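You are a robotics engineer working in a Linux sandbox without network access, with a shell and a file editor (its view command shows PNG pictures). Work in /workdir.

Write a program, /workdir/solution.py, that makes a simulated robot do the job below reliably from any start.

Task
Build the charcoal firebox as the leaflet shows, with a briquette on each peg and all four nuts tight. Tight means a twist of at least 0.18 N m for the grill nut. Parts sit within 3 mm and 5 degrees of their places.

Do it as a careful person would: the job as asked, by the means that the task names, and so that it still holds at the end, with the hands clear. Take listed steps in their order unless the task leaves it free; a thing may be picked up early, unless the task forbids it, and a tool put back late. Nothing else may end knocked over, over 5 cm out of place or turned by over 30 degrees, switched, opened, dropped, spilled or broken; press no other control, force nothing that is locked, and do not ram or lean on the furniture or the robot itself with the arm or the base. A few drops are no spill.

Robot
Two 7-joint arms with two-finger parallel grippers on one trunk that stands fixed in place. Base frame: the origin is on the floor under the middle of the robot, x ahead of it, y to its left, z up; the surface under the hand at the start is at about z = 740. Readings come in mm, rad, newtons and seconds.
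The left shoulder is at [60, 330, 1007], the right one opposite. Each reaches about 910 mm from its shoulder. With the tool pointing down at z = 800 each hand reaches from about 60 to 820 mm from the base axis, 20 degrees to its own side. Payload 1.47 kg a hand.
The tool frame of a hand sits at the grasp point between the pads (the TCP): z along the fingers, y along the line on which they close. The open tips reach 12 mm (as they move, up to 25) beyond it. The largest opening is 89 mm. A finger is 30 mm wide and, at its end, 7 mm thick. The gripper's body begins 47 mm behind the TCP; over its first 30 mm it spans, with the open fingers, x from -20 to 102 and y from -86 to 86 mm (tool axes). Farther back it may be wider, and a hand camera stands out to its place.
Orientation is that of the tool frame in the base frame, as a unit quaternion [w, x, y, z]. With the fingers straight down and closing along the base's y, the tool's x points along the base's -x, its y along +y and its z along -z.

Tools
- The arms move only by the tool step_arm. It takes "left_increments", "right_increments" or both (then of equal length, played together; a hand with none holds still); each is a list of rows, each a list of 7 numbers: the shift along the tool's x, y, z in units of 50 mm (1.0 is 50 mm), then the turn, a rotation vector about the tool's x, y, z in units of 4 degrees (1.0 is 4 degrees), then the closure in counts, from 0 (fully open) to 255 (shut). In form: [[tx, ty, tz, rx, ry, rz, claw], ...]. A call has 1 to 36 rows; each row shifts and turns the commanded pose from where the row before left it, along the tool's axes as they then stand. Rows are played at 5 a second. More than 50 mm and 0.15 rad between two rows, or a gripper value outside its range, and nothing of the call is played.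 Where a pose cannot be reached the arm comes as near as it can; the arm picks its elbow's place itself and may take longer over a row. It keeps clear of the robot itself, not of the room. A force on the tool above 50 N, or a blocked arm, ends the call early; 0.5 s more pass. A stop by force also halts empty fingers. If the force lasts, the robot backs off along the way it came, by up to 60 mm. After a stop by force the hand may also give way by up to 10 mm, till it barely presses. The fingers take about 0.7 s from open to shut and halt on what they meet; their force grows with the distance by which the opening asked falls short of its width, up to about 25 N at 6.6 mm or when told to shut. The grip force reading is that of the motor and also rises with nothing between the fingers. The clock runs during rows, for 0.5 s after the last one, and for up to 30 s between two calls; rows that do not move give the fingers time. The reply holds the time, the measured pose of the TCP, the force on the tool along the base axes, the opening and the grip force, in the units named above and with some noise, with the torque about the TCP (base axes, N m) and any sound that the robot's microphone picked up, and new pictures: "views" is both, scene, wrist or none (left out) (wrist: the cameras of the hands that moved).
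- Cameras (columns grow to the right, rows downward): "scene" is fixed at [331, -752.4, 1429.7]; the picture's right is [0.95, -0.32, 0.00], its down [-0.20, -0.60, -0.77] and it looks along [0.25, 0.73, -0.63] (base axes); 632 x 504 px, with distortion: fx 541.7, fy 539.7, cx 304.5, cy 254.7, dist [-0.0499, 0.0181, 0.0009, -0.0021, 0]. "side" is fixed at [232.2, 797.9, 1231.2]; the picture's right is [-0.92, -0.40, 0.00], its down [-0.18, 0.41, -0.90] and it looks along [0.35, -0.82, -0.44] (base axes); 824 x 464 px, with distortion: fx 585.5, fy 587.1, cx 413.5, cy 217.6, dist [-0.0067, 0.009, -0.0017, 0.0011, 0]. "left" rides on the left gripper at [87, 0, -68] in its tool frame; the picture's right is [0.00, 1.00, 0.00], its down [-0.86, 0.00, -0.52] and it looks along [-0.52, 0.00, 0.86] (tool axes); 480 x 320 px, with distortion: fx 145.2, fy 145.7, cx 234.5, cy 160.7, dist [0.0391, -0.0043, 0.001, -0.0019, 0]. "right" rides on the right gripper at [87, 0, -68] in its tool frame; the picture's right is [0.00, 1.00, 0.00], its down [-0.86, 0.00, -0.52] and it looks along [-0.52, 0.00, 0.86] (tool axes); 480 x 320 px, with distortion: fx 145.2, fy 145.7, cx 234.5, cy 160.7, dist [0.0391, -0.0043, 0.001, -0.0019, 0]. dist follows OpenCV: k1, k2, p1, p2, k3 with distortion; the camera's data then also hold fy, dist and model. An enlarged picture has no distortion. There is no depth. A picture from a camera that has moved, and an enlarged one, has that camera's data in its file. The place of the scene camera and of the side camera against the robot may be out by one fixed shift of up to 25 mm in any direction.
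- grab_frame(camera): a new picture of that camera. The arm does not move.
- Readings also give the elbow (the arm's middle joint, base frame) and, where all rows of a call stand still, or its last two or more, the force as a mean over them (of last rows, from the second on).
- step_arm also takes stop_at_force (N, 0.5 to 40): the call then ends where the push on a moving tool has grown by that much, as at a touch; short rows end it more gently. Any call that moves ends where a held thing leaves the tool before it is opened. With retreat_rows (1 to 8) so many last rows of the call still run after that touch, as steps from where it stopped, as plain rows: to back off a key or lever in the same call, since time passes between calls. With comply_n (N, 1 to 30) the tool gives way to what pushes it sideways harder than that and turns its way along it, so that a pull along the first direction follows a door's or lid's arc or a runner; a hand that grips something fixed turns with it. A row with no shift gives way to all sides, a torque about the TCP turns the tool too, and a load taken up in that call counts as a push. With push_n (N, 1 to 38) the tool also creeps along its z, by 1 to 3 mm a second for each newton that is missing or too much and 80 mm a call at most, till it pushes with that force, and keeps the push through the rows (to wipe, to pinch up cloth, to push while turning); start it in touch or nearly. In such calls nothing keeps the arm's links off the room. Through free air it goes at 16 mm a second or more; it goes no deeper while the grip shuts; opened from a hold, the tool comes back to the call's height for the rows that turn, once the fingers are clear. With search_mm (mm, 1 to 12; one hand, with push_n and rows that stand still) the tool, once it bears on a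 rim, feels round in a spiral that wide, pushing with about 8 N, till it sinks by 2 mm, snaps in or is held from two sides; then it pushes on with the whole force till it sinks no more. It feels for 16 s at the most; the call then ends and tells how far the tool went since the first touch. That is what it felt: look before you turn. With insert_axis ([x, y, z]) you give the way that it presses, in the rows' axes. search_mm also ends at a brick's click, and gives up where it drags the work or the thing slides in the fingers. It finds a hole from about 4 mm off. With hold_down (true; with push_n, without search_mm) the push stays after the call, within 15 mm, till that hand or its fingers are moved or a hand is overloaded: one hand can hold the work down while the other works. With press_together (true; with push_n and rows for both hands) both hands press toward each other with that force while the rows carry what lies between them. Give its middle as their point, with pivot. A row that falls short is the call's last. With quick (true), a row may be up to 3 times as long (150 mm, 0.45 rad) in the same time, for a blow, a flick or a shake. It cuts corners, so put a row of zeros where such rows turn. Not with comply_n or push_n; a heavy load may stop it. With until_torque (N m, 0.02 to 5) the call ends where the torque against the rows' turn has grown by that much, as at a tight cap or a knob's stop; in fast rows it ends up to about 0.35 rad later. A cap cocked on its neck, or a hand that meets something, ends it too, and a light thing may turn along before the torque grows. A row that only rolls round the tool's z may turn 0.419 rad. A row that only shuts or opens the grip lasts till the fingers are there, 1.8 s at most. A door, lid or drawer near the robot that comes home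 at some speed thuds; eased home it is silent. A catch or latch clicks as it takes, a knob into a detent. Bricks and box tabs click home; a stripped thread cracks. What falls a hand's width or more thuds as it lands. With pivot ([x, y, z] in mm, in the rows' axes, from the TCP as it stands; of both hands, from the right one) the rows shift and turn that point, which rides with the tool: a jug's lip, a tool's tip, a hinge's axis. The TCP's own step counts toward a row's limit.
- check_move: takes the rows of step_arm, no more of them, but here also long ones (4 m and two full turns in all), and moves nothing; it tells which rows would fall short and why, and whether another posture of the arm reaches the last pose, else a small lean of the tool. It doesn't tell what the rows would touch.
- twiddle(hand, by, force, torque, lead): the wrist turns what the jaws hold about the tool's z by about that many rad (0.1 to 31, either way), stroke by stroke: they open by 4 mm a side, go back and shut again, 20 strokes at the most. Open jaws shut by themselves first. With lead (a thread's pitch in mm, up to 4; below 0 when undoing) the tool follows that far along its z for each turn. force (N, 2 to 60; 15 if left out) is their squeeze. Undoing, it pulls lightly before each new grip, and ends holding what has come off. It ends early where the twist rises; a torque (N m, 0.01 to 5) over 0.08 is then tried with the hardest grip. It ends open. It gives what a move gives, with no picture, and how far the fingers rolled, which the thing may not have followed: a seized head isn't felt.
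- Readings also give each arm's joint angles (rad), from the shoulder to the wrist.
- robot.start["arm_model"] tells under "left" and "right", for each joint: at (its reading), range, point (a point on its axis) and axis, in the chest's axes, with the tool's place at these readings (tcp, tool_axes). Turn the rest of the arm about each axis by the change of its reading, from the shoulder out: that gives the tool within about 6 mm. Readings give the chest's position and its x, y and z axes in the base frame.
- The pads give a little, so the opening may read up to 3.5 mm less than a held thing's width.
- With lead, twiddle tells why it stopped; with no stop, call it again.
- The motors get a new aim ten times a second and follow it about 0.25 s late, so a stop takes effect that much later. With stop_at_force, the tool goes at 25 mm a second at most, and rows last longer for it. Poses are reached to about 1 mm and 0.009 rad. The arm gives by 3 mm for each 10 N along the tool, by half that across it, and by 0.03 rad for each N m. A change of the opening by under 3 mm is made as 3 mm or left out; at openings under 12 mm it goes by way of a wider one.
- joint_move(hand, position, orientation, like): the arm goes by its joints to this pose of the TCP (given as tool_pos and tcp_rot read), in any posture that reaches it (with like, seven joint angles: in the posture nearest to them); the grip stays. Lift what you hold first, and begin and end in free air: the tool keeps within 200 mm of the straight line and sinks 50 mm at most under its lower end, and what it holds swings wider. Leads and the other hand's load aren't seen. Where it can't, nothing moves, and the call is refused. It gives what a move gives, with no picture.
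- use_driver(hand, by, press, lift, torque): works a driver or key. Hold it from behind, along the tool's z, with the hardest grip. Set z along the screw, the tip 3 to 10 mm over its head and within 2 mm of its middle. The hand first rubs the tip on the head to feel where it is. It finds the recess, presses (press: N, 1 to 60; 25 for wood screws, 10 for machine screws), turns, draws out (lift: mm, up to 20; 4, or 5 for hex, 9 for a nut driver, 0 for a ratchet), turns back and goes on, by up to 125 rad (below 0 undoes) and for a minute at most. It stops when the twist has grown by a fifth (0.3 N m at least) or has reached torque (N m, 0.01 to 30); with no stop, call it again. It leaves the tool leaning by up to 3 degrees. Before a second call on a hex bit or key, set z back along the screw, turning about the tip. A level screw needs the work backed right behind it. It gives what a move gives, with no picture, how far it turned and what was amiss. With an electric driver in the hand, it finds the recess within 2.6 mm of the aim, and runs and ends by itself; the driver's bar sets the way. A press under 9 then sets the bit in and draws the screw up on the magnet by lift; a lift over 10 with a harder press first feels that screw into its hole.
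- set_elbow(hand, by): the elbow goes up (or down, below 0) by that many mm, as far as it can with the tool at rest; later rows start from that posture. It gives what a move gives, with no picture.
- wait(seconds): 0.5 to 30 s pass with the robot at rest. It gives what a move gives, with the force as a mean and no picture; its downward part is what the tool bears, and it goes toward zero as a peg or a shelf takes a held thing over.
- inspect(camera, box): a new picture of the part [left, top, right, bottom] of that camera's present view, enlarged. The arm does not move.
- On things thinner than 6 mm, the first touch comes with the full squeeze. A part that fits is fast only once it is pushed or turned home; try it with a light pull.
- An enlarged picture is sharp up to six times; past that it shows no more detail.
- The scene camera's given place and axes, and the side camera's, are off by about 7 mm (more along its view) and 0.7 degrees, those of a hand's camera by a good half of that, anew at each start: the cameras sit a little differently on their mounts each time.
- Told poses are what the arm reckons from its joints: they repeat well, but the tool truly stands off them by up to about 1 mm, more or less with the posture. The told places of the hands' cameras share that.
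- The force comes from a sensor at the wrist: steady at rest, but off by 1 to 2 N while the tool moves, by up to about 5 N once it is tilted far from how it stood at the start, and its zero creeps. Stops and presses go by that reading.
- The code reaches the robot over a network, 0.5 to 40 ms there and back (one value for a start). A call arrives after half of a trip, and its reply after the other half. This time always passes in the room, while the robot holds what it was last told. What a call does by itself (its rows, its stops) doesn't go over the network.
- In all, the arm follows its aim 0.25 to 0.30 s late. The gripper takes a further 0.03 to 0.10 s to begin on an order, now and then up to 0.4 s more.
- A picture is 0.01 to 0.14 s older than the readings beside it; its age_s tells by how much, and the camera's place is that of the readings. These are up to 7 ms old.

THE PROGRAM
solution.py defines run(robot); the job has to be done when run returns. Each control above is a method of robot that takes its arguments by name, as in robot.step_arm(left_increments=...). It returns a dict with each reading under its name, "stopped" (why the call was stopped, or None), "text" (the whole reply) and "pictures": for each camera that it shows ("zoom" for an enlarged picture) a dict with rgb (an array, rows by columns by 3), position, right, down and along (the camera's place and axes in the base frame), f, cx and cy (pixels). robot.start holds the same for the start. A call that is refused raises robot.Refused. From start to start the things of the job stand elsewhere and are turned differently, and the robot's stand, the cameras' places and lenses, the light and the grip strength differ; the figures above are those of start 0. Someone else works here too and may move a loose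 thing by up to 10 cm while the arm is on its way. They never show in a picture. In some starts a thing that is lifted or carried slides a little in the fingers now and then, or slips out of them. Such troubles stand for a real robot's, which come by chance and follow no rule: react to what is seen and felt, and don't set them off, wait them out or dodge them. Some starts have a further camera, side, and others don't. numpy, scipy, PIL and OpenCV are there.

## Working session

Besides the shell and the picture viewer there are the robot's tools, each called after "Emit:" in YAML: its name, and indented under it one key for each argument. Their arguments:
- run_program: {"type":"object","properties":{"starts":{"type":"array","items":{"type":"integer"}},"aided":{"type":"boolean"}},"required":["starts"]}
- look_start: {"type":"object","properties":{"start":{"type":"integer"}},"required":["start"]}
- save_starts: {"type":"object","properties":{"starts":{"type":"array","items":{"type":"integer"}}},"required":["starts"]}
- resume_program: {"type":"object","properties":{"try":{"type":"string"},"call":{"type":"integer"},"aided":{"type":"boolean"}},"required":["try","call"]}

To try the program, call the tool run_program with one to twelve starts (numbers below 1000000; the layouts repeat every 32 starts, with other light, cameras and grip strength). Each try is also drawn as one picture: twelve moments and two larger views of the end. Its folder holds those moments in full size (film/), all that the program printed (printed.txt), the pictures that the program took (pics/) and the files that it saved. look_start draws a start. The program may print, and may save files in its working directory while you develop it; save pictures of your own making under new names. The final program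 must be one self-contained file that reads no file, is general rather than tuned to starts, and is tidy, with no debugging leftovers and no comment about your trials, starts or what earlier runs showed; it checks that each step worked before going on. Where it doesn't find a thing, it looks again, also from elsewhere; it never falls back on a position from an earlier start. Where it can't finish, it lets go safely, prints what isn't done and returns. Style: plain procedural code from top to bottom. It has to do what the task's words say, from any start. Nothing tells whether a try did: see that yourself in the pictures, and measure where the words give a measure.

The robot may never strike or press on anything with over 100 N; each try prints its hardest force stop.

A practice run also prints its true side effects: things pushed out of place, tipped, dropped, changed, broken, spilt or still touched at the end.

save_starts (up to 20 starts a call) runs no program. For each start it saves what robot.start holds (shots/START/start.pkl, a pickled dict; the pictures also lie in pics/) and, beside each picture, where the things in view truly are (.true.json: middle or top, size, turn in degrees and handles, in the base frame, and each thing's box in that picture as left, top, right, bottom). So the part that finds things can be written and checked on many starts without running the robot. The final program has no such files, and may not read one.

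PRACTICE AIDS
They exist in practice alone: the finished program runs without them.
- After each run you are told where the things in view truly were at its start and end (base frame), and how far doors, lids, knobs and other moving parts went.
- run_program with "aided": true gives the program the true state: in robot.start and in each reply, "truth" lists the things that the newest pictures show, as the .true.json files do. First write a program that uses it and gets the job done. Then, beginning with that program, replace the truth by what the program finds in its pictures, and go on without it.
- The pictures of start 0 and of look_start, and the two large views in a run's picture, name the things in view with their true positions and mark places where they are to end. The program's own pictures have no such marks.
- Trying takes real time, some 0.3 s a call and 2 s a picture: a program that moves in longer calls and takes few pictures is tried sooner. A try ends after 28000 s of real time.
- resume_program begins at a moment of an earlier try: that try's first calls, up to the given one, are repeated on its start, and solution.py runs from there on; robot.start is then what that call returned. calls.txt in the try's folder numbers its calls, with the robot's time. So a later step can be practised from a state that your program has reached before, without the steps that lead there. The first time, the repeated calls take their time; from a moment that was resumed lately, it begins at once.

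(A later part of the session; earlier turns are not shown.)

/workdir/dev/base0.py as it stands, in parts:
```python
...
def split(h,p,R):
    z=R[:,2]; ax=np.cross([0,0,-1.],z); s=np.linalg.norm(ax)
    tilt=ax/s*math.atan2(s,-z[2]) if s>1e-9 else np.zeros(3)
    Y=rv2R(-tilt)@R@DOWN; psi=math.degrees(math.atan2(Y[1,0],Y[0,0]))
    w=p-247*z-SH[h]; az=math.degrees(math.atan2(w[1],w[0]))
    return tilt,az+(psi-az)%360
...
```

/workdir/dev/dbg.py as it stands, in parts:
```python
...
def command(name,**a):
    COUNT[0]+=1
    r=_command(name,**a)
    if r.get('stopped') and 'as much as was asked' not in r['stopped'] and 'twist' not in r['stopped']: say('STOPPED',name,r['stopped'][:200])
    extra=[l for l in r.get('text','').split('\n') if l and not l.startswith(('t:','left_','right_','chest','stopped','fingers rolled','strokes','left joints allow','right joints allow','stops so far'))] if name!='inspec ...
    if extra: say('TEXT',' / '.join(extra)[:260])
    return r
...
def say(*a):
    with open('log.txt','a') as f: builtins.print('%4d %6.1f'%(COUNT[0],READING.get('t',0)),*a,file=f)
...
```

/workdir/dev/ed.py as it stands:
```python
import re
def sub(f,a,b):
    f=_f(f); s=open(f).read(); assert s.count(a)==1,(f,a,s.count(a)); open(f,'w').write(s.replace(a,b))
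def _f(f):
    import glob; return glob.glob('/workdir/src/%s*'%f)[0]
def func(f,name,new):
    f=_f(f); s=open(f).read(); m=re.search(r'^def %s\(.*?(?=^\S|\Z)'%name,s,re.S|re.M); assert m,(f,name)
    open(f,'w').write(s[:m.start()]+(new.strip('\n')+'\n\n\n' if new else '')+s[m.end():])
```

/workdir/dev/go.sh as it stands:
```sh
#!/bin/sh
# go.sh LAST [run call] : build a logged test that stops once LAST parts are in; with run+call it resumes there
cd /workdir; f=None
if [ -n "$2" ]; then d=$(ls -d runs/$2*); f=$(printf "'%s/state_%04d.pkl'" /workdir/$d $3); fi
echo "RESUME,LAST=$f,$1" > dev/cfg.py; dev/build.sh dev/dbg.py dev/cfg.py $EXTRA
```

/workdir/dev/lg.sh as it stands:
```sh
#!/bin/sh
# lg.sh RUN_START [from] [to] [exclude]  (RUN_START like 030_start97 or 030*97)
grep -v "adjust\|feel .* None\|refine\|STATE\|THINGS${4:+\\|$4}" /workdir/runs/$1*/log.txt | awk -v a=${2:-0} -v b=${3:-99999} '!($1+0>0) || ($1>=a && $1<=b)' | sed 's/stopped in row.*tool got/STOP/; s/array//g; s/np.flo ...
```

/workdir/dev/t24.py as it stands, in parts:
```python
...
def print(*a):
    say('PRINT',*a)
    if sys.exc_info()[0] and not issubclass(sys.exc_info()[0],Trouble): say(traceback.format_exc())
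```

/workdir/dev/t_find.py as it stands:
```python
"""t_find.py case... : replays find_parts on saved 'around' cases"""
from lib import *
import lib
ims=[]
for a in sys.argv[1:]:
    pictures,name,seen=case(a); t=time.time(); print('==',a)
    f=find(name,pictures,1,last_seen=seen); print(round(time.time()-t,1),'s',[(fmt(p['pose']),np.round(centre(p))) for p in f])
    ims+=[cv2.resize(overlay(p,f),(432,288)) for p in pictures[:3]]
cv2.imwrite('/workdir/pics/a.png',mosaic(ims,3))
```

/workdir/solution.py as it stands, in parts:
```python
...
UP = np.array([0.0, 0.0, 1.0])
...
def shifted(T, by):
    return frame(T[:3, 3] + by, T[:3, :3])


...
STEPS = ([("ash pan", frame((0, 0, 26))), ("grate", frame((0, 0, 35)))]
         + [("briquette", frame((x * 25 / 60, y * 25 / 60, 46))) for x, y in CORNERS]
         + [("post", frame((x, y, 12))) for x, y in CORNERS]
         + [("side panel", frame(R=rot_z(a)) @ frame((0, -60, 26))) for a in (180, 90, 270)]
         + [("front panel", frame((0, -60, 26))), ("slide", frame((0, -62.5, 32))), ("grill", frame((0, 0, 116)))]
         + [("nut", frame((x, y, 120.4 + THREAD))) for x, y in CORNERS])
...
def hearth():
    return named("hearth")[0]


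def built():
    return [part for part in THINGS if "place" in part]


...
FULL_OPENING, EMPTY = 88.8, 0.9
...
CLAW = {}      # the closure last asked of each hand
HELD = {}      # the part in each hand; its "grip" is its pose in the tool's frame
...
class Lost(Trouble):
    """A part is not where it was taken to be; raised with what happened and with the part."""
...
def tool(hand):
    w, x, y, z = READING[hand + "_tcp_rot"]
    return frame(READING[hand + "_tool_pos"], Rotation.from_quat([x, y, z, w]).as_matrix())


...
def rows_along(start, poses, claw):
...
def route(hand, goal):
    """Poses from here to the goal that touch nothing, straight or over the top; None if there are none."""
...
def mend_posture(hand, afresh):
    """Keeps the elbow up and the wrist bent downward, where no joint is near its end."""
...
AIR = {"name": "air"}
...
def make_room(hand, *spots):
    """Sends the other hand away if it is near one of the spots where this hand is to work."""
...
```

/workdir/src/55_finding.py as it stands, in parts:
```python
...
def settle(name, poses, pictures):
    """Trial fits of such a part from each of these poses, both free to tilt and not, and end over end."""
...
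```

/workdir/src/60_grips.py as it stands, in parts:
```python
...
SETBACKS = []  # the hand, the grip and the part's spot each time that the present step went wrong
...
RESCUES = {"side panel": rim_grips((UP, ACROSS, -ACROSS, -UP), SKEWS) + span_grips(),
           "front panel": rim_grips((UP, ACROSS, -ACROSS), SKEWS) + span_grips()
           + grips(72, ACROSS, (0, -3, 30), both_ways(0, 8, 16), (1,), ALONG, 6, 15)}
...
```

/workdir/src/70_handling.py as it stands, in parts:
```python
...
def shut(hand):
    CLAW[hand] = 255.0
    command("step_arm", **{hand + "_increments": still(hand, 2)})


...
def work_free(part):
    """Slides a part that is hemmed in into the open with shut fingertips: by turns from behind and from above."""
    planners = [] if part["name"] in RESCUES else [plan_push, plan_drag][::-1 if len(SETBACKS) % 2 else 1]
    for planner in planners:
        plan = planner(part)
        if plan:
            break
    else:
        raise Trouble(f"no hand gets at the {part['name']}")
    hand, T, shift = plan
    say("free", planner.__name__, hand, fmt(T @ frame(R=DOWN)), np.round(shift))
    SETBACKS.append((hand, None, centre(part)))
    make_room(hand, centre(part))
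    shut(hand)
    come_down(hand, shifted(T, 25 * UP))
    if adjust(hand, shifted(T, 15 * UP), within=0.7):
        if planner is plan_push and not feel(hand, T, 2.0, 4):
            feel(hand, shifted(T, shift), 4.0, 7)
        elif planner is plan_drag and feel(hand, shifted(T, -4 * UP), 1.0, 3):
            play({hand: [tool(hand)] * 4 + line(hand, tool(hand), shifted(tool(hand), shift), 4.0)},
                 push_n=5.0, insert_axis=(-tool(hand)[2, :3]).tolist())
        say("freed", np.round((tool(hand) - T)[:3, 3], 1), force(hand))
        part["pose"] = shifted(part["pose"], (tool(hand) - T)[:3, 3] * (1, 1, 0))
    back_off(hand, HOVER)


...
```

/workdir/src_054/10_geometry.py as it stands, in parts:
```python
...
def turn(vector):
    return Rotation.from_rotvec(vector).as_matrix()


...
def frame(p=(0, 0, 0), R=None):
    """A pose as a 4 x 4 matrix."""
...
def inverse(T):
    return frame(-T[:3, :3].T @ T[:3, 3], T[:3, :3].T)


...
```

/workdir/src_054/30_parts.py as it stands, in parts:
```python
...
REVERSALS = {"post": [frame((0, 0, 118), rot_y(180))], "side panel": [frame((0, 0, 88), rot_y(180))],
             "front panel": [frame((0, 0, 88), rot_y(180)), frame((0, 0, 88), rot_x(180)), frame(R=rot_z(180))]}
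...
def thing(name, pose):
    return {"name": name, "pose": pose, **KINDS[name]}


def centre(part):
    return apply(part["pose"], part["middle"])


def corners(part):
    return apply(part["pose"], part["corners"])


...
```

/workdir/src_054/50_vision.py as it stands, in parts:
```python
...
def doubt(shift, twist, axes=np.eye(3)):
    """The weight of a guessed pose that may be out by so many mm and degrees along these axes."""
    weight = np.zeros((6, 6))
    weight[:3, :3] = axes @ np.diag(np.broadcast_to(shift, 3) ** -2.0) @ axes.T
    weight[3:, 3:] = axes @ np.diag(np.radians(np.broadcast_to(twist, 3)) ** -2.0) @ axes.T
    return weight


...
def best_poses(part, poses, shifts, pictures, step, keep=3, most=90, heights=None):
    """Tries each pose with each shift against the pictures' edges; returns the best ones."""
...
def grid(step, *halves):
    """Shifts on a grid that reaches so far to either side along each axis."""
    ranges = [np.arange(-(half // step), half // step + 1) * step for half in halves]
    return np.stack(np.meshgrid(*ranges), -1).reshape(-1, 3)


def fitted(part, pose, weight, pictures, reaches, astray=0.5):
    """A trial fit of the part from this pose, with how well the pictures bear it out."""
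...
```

View /workdir/pics/a.png

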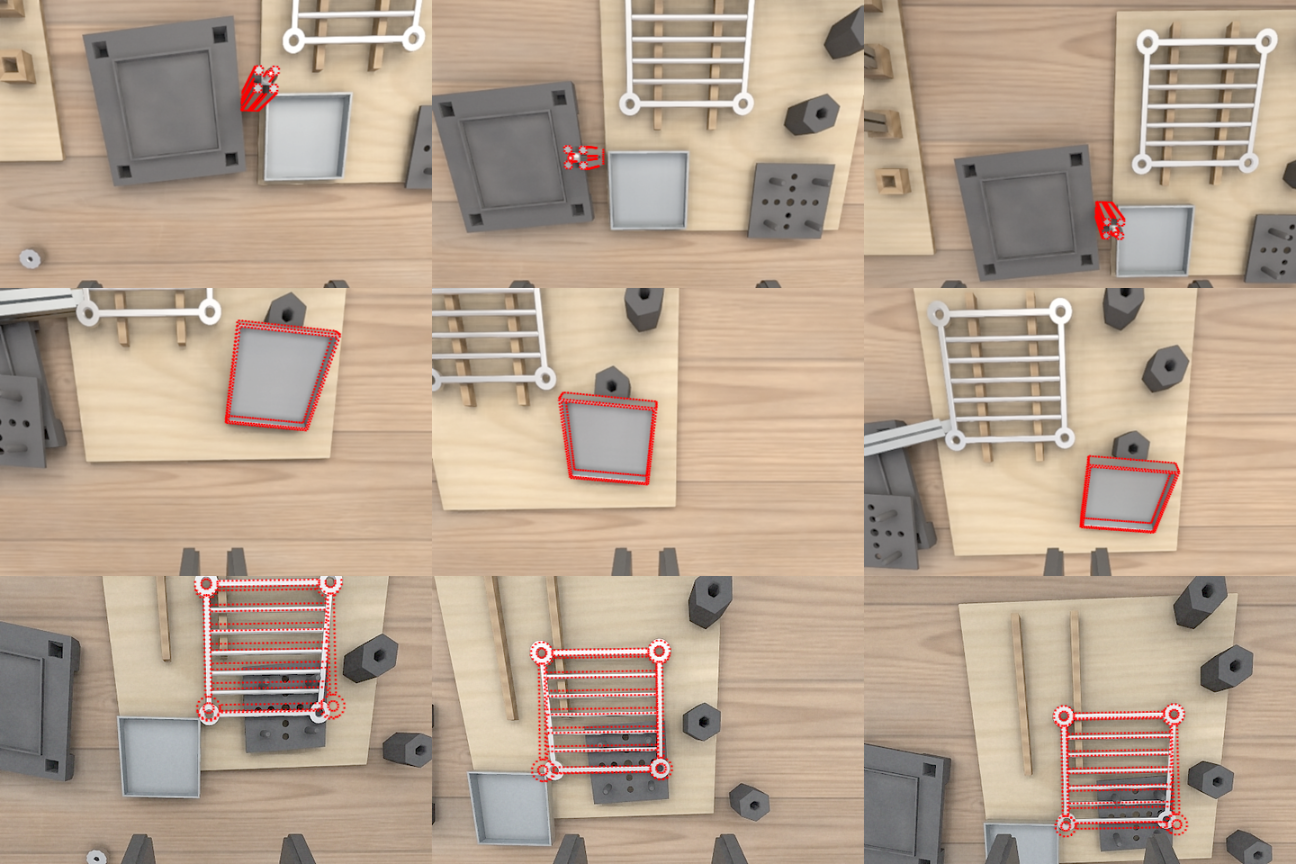

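```bash
cd /workdir && python - <<'E'
import sys; sys.path.insert(0,'dev')
from ed import *
func('55','settle','''def settle(name, poses, pictures):
    """Trial fits of such a part from each of these poses, both free to tilt and not, then rocked and end over end."""
    weights = doubt((8, 8, 3), 10), doubt((8, 8, 0.3), (0.1, 0.1, 10))
    trials = [fitted(thing(name, pose), pose, weight, pictures, (4, 3, 2, 1.5, 1, 1))
              for pose in poses for weight in weights]
    best = max(trials, key=lambda trial: trial["support"])
    poses = [best["pose"] @ S for S in REVERSALS.get(name, []) if best["pose"][2, 2] < 0.99]
    if best["radius"] > 50 and 0.36 < best["support"] < 0.58:
        middle = frame(centre(best))
        rocked = [middle @ frame(R=turn(np.radians(a))) @ inverse(middle) @ best["pose"] for a in grid(4, 12, 12, 0)]
        poses += best_poses(best, rocked, grid(2.0, 6, 6, 8), pictures, 2.0, keep=2)
    return trials + [fitted(thing(name, pose), pose, weights[0], pictures, (3, 2, 1.5, 1, 1)) for pose in poses]
''')
E
cd dev; ls ../runs/055_start122/case_*around* | tr '\n' ' '; python t_find.py  '055_start126/case_0256_around*' '055_start122/case_016[0-9]_around*' '055_start122/case_01[78]*_around*' 2>&1 | grep -v "^there\|^refine"; N=24 W=150 ./lg.sh 055_start122 159 284 "there\|near \|refit [absn]\|find [absn]\|board\|firebox\|elbow\|TEXT\|way up\|off goal\|grate\|find grill 0.[123]"
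```

```text
../runs/055_start122/case_0106_around.pkl ../runs/055_start122/case_0130_around.pkl ../runs/055_start122/case_0140_around.pkl ../runs/055_start122/case_0165_around.pkl ../runs/055_start122/case_0192_around.pkl ../runs/055_start122/case_0202_around.pkl ../runs/055_start122/case_0212_around.pkl ../runs/055_start122/case_0222_around.pkl ../runs/055_start122/case_0232_around.pkl ../runs/055_start122/case_0254_around.pkl ../runs/055_start122/case_0264_around.pkl ../runs/055_start122/case_0291_around.pkl ../runs/055_start122/case_0315_around.pkl ../runs/055_start122/case_0341_around.pkl ../runs/055_start122/case_0365_around.pkl == 055_start126/case_0256_around*
find grill 0.7 0.71 [ 589.1 -209.6  759.5] tilt 0.4 yaw 91.1
6.7 s [('[ 589.1 -209.6  759.5] tilt 0.4 yaw 91.1', array([ 589., -210.,  762.]))]
== 055_start122/case_016[0-9]_around*
find grill 0.72 0.71 [ 615.1 -230.4  767.5] tilt 22.6 yaw -97.0
6.3 s [('[ 615.1 -230.4  767.5] tilt 22.6 yaw -97.0', array([ 615., -231.,  770.]))]
Traceback (most recent call last):
  File "/workdir/dev/t_find.py", line 6, in <module>
    pictures,name,seen=case(a); t=time.time(); print('==',a)
                       ~~~~^^^
  File "/workdir/dev/lib.py", line 50, in case
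    D=_U(open(glob.glob(f if f[0] in './' else '/workdir/runs/'+f)[0],'rb')).load(); ON_TABLE[:]=D.get('ON_TABLE',True); THINGS[:]=D['THINGS']; HELD.clear(); HELD.update(D['HELD']); MOUNT.update(D['MOUNT']); READING.clear(); READING.update(D['READING']); WOOD.update(D['WOOD']); CLAW.update(D['CLAW']); LINK['lenses']=D['lenses']
              ~~~~~~~~~~~~~~~~~~~~~~~~~~~~~~~~~~~~~~~~~~~~~~~~~~~~^^^
IndexError: list index out of range
 159 297.4 DROP grill [ 601. -202. 898.]
 159 297.4 PRINT Looking again, as it was dropped.
 165 303.6 look around grill [ 601.03 -201.6 897.92]
 165 303.6 find grill 0.41 0.41 [ 614.5 -235.4 779.4] tilt 7.0 yaw 83.1
 178 321.4 look everywhere grill
 178 321.4 find grill 0.51 0.59 [ 616.8 -232.9 774.6] tilt 14.5 yaw 84.7
 178 321.4 find grill 0.41 0.47 [ 617.6 -241.2 751.5] tilt 8.6 yaw 77.5
 178 321.4 RESULT grill True 2
 182 344.7 refit grill [0.44, 0.42, 0.36, 0.36] [-2.1 2.8 -2.8] [ 614.8 -230.1 771.7] tilt 15.2 yaw 82.9
 182 344.7 plan grill right 6.7 49.6 [ 614.1 -235.5 792. ] tilt 15.2 yaw -97.1 hearth [520.4 149.5 877. ] tilt 0.0 yaw -90.2
 186 348.8 last look 0.31 [0.6 1. ]
 186 348.8 PRINT Looking again, as the grill is not under the hand.
 192 355.0 look around grill [ 614.74 -230.41 773.63]
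 192 355.0 find grill 0.46 0.43 [ 613.8 -234.8 778.4] tilt 7.0 yaw 82.8
 192 355.0 find grill 0.41 0.37 [ 613.4 -235.8 786.3] tilt 0.0 yaw 82.6
 196 370.8 refit grill [0.39, 0.37, 0.42, 0.37] [ 0.6 1.6 -3.1] [ 614.5 -233. 775.4] tilt 11.6 yaw 83.0
 196 370.8 PRINT Looking again, as the grill is not where it was.
 202 377.4 look around grill [ 613.84 -235.1 780.91]
 202 377.4 find grill 0.46 0.45 [ 614.5 -234.5 778.3] tilt 7.0 yaw 83.0
 202 377.4 find grill 0.43 0.41 [ 613.9 -234.9 782.3] tilt 2.3 yaw 82.4
 206 395.4 refit grill [0.38, 0.37, 0.4, 0.38] [-0.1 1.2 -2. ] [ 614.4 -233.2 776.3] tilt 10.4 yaw 83.0
 206 395.4 PRINT Looking again, as the grill is not where it was.
 212 403.0 look around grill [ 614.45 -234.85 780.81]
 212 403.0 find grill 0.47 0.44 [ 614. -234.8 778.3] tilt 7.0 yaw 82.8
```

View /workdir/pics/a.png

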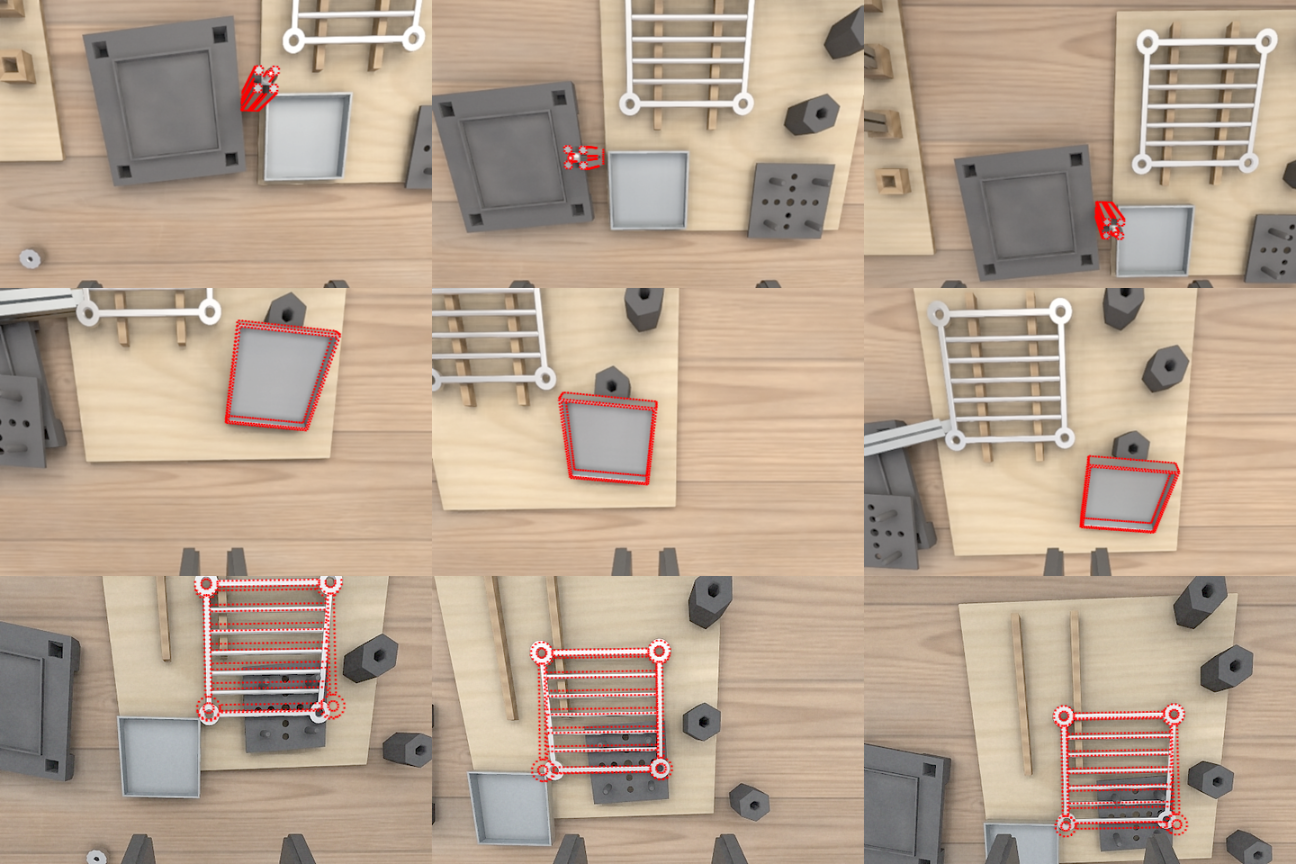

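```bash
cd /workdir && python - <<'E'
import sys; sys.path.insert(0,'dev')
from ed import *
sub('55','''    if best["radius"] > 50 and 0.36 < best["support"] < 0.58:
''','''    askew = name in ("ash pan", "grate", "grill") or best["radius"] > 50 and best["pose"][2, 2] < 0.99
    if askew and 0.36 < best["support"] < 0.58:
''')
sub('70','''    planners = [] if part["name"] in RESCUES else [plan_push, plan_drag][::-1 if len(SETBACKS) % 2 else 1]
    for planner in planners:
''','''    low = part["name"] not in RESCUES and np.ptp(corners(part)[:, 2]) < 50
    for planner in [plan_push, plan_drag][::-1 if len(SETBACKS) % 2 else 1] * low:
''')
E
python - <<'E'
import glob,re
for f in sorted(glob.glob('/workdir/runs/0[345]*/log.txt')):
    L=open(f).read().split('\n'); shut=None
    for i,l in enumerate(L):
        w=l.split()
        if len(w)>3 and w[2]=='shut': shut=(float(w[1]),i)
        if 'slipped out' in l and shut:
            ev=[x.split()[2] for x in L[shut[1]+1:i] if len(x.split())>2 and x.split()[2] in('grip','room','build','peck','short','reposture','meeting')]
            print(f[14:26],' '.join(w[7:9]),'%.1f s'%(float(w[1])-shut[0]),' '.join(ev))
E
```

```text
030_start100 pan slipped 10.3 s grip grip build
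030_start101 slipped out 3.6 s grip
030_start101 slipped out 2.6 s 
030_start102 slipped out 2.6 s 
030_start103 slipped out 2.5 s 
030_start96/ slipped out 3.7 s grip
030_start98/ slipped out 3.9 s grip
030_start98/ slipped out 2.2 s 
030_start98/ slipped out 4.0 s grip
034_start107 slide slipped 3.4 s 
035_start112 side panel 11.2 s grip room
035_start117 post slipped 5.0 s 
035_start117 slide slipped 10.1 s grip
035_start117 slide slipped 48.1 s grip reposture grip reposture grip grip reposture
035_start117 slide slipped 4.0 s 
035_start118 briquette slipped 4.8 s 
035_start118 nut slipped 3.3 s 
041_start99/ front panel 6.1 s room
042_start122 side panel 6.0 s room
042_start124 briquette slipped 12.0 s grip room
042_start129 grate slipped 6.5 s grip room
042_start130 briquette slipped 9.2 s grip room
042_start130 side panel 11.0 s room
042_start130 slide slipped 3.6 s 
042_start131 grate slipped 10.9 s grip room
045_start133 nut slipped 3.5 s 
045_start137 slide slipped 6.2 s grip room
047_start149 nut slipped 11.2 s grip room
050_start124 nut slipped 40.2 s grip reposture reposture reposture reposture reposture reposture grip reposture reposture reposture reposture reposture reposture grip reposture reposture reposture
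050_start124 nut slipped 6.2 s grip room grip
050_start129 nut slipped 8.1 s grip room
050_start131 slide slipped 7.2 s grip room
052_start131 nut slipped 6.6 s grip room
055_start124 grill slipped 3.4 s 
055_start124 grill slipped 7.6 s grip room
```

```bash
cd /workdir && cat > dev/t25.py <<'E'

import os,re
START=int(re.findall(r'start(\d+)',os.getcwd())[-1]) if re.findall(r'start(\d+)',os.getcwd()) else 0
RNG=np.random.default_rng(START+SEED); DROPPED={}
QUOTA,LAST=GROUPS[START%len(GROUPS)]
_deliver=deliver
def deliver(hand,goal):
    part=HELD[hand]; k=len(built())
    if goal['base'] is AIR or DROPPED.get(k,0)>=QUOTA.get(part['name'],0) or goal['base'] is not hearth() and (k in DROPPED or RNG.random()<0.5):
        return _deliver(hand,goal)
    DROPPED[k]=DROPPED.get(k,0)+1; r=RNG.random(); path,n=[tool(hand)],0
    if r>0.25:
        make_room(hand,goal['pose'][:3,3]); mend_posture(hand,False)
        path=route(hand,shifted(goal['pose'],(goal['rise']+20)*UP)@inverse(part['grip'])) or path
        n=len(path) if r>0.85 else int(RNG.integers(1,len(path)+1))
    here=[tool(hand)]+path; rows=rows_along(here[0],path[:n],CLAW[hand])
    CLAW[hand]=float(np.clip(round((FULL_OPENING-max(part['width']+6.5,13))/.35),0,255))
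    rows+=rows_along(here[n],path[n:n+1] or [here[n]],CLAW[hand])
    if len(rows)>36: command('step_arm',**{hand+'_increments':rows[:-30]}); rows=rows[-30:]
    command('step_arm',**{hand+'_increments':rows}); HELD.pop(hand); command('wait',seconds=1.0)
    say('DROP',k,part['name'],'%d/%d'%(n,len(path)),np.round(centre(part)))
    raise Lost('it was dropped',part)
def tighten(nut): nut['tight']=True
_run25=run
def run(robot):
    try: _run25(robot)
    finally:
        builtins.print('drops',' '.join('%s:%d'%(STEPS[k][0][:5],n) for k,n in DROPPED.items()),'| built',len(built()),'of',LAST)
def print(*a):
    say('PRINT',*a)
    if sys.exc_info()[0] and not issubclass(sys.exc_info()[0],Trouble): say(traceback.format_exc())
E
cat > dev/t25a.py <<'E'
SEED=0
GROUPS=[({'ash pan':2,'grate':2,'briquette':1,'post':1},10),({'post':2},10),({'side panel':2,'front panel':2},14),({'slide':2,'grill':3,'nut':2},20)]
E
tail -12 dev/dbg.py; EXTRA="dev/t25a.py dev/t25.py" dev/go.sh 99; python -c "import ast;ast.parse(open('/workdir/solution.py').read())"; grep -n "getcwd" dev/t22.py | head -2; grep -h "DROP" runs/055_start12[02]/log.txt | head -2;  cd dev; timeout 500 python s3.py 2>&1 | tail -14 | cut -c1-200
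```

```text
    return _do_step(name,place)
def advance(name,place):
    dump('advance '+name); return _advance(name,place)
def draw_hearth_near():
    dump('draw'); return _draw()
import glob
def run(robot):
    robot.start.setdefault('pictures',{})
    try: _run(robot)
    except Enough: pass
    except Exception:
        say(traceback.format_exc()); keep('crash'); builtins.print(traceback.format_exc()[-300:])
2632 lines
25:    start=int(re.findall(r'start(\d+)',os.getcwd())[-1]) if re.findall(r'start(\d+)',os.getcwd()) else int(abs(robot.start['left_tool_pos'][0])*10)
 129  226.6 DROP grill [ 629. -221.  836.]
 153  265.7 DROP grill [517.  11. 909.]
    hearth [662.4 -34.6 740.3] tilt 0.1 yaw -100.0 pull [-137.43    0.      0.  ] ('right', '[-0.  96.6 33.1] tilt 16.0 yaw -90.0') [854]
     ['0.65', '0.58'] panel/post 0.54
80 [ 1.9 16.2  2.3  2.2  1.6  2.   3.4] [] nuts [(747, 0), (746, 0), (754, 0), (746, 0)]
    hearth [663.5 -59.6 740.1] tilt 0.1 yaw -92.3 pull [-138.52    0.      0.  ] ('right', '[-0.  96.6 33.1] tilt 16.0 yaw -90.0') [818]
     ['0.3', '0.28'] panel/post 0.52
85 [ 0.7 14.7  2.2  6.8  1.5  2.2  1.9] [] nuts [(747, 0), (747, 2), (747, 0), (747, 0)]
    hearth [673.2 108.8 740.3] tilt 0.1 yaw -106.5 pull [-148.21    0.      0.  ] ('left', '[-0.  96.6 33.1] tilt 16.0 yaw -90.0') [866]
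     ['0.25', '0.3'] panel/post 0.48
86 [ 1.5 12.   1.7  1.9  1.5  0.9  2.3] [] nuts [(746, 0), (749, 21), (754, 2)]
    hearth [710.  118.7 740.4] tilt 0.0 yaw -87.5 pull [-184.98    0.      0.  ] ('left', '[-0.  95.5 35.1] tilt 24.0 yaw -90.0') [862]
     ['0.29', '0.32'] panel/post 0.5
91 [ 0.5 14.   1.6  1.4  1.   2.2  2.5] ['ash pan err 3.3 tilt 0/0'] nuts [(746, 0), (748, 15), (747, 0), (755, 2)]
    hearth [532.2 -46.  740.3] tilt 0.1 yaw -93.9 pull None None [810]
     ['0.33', '0.31'] panel/post 0.56
```

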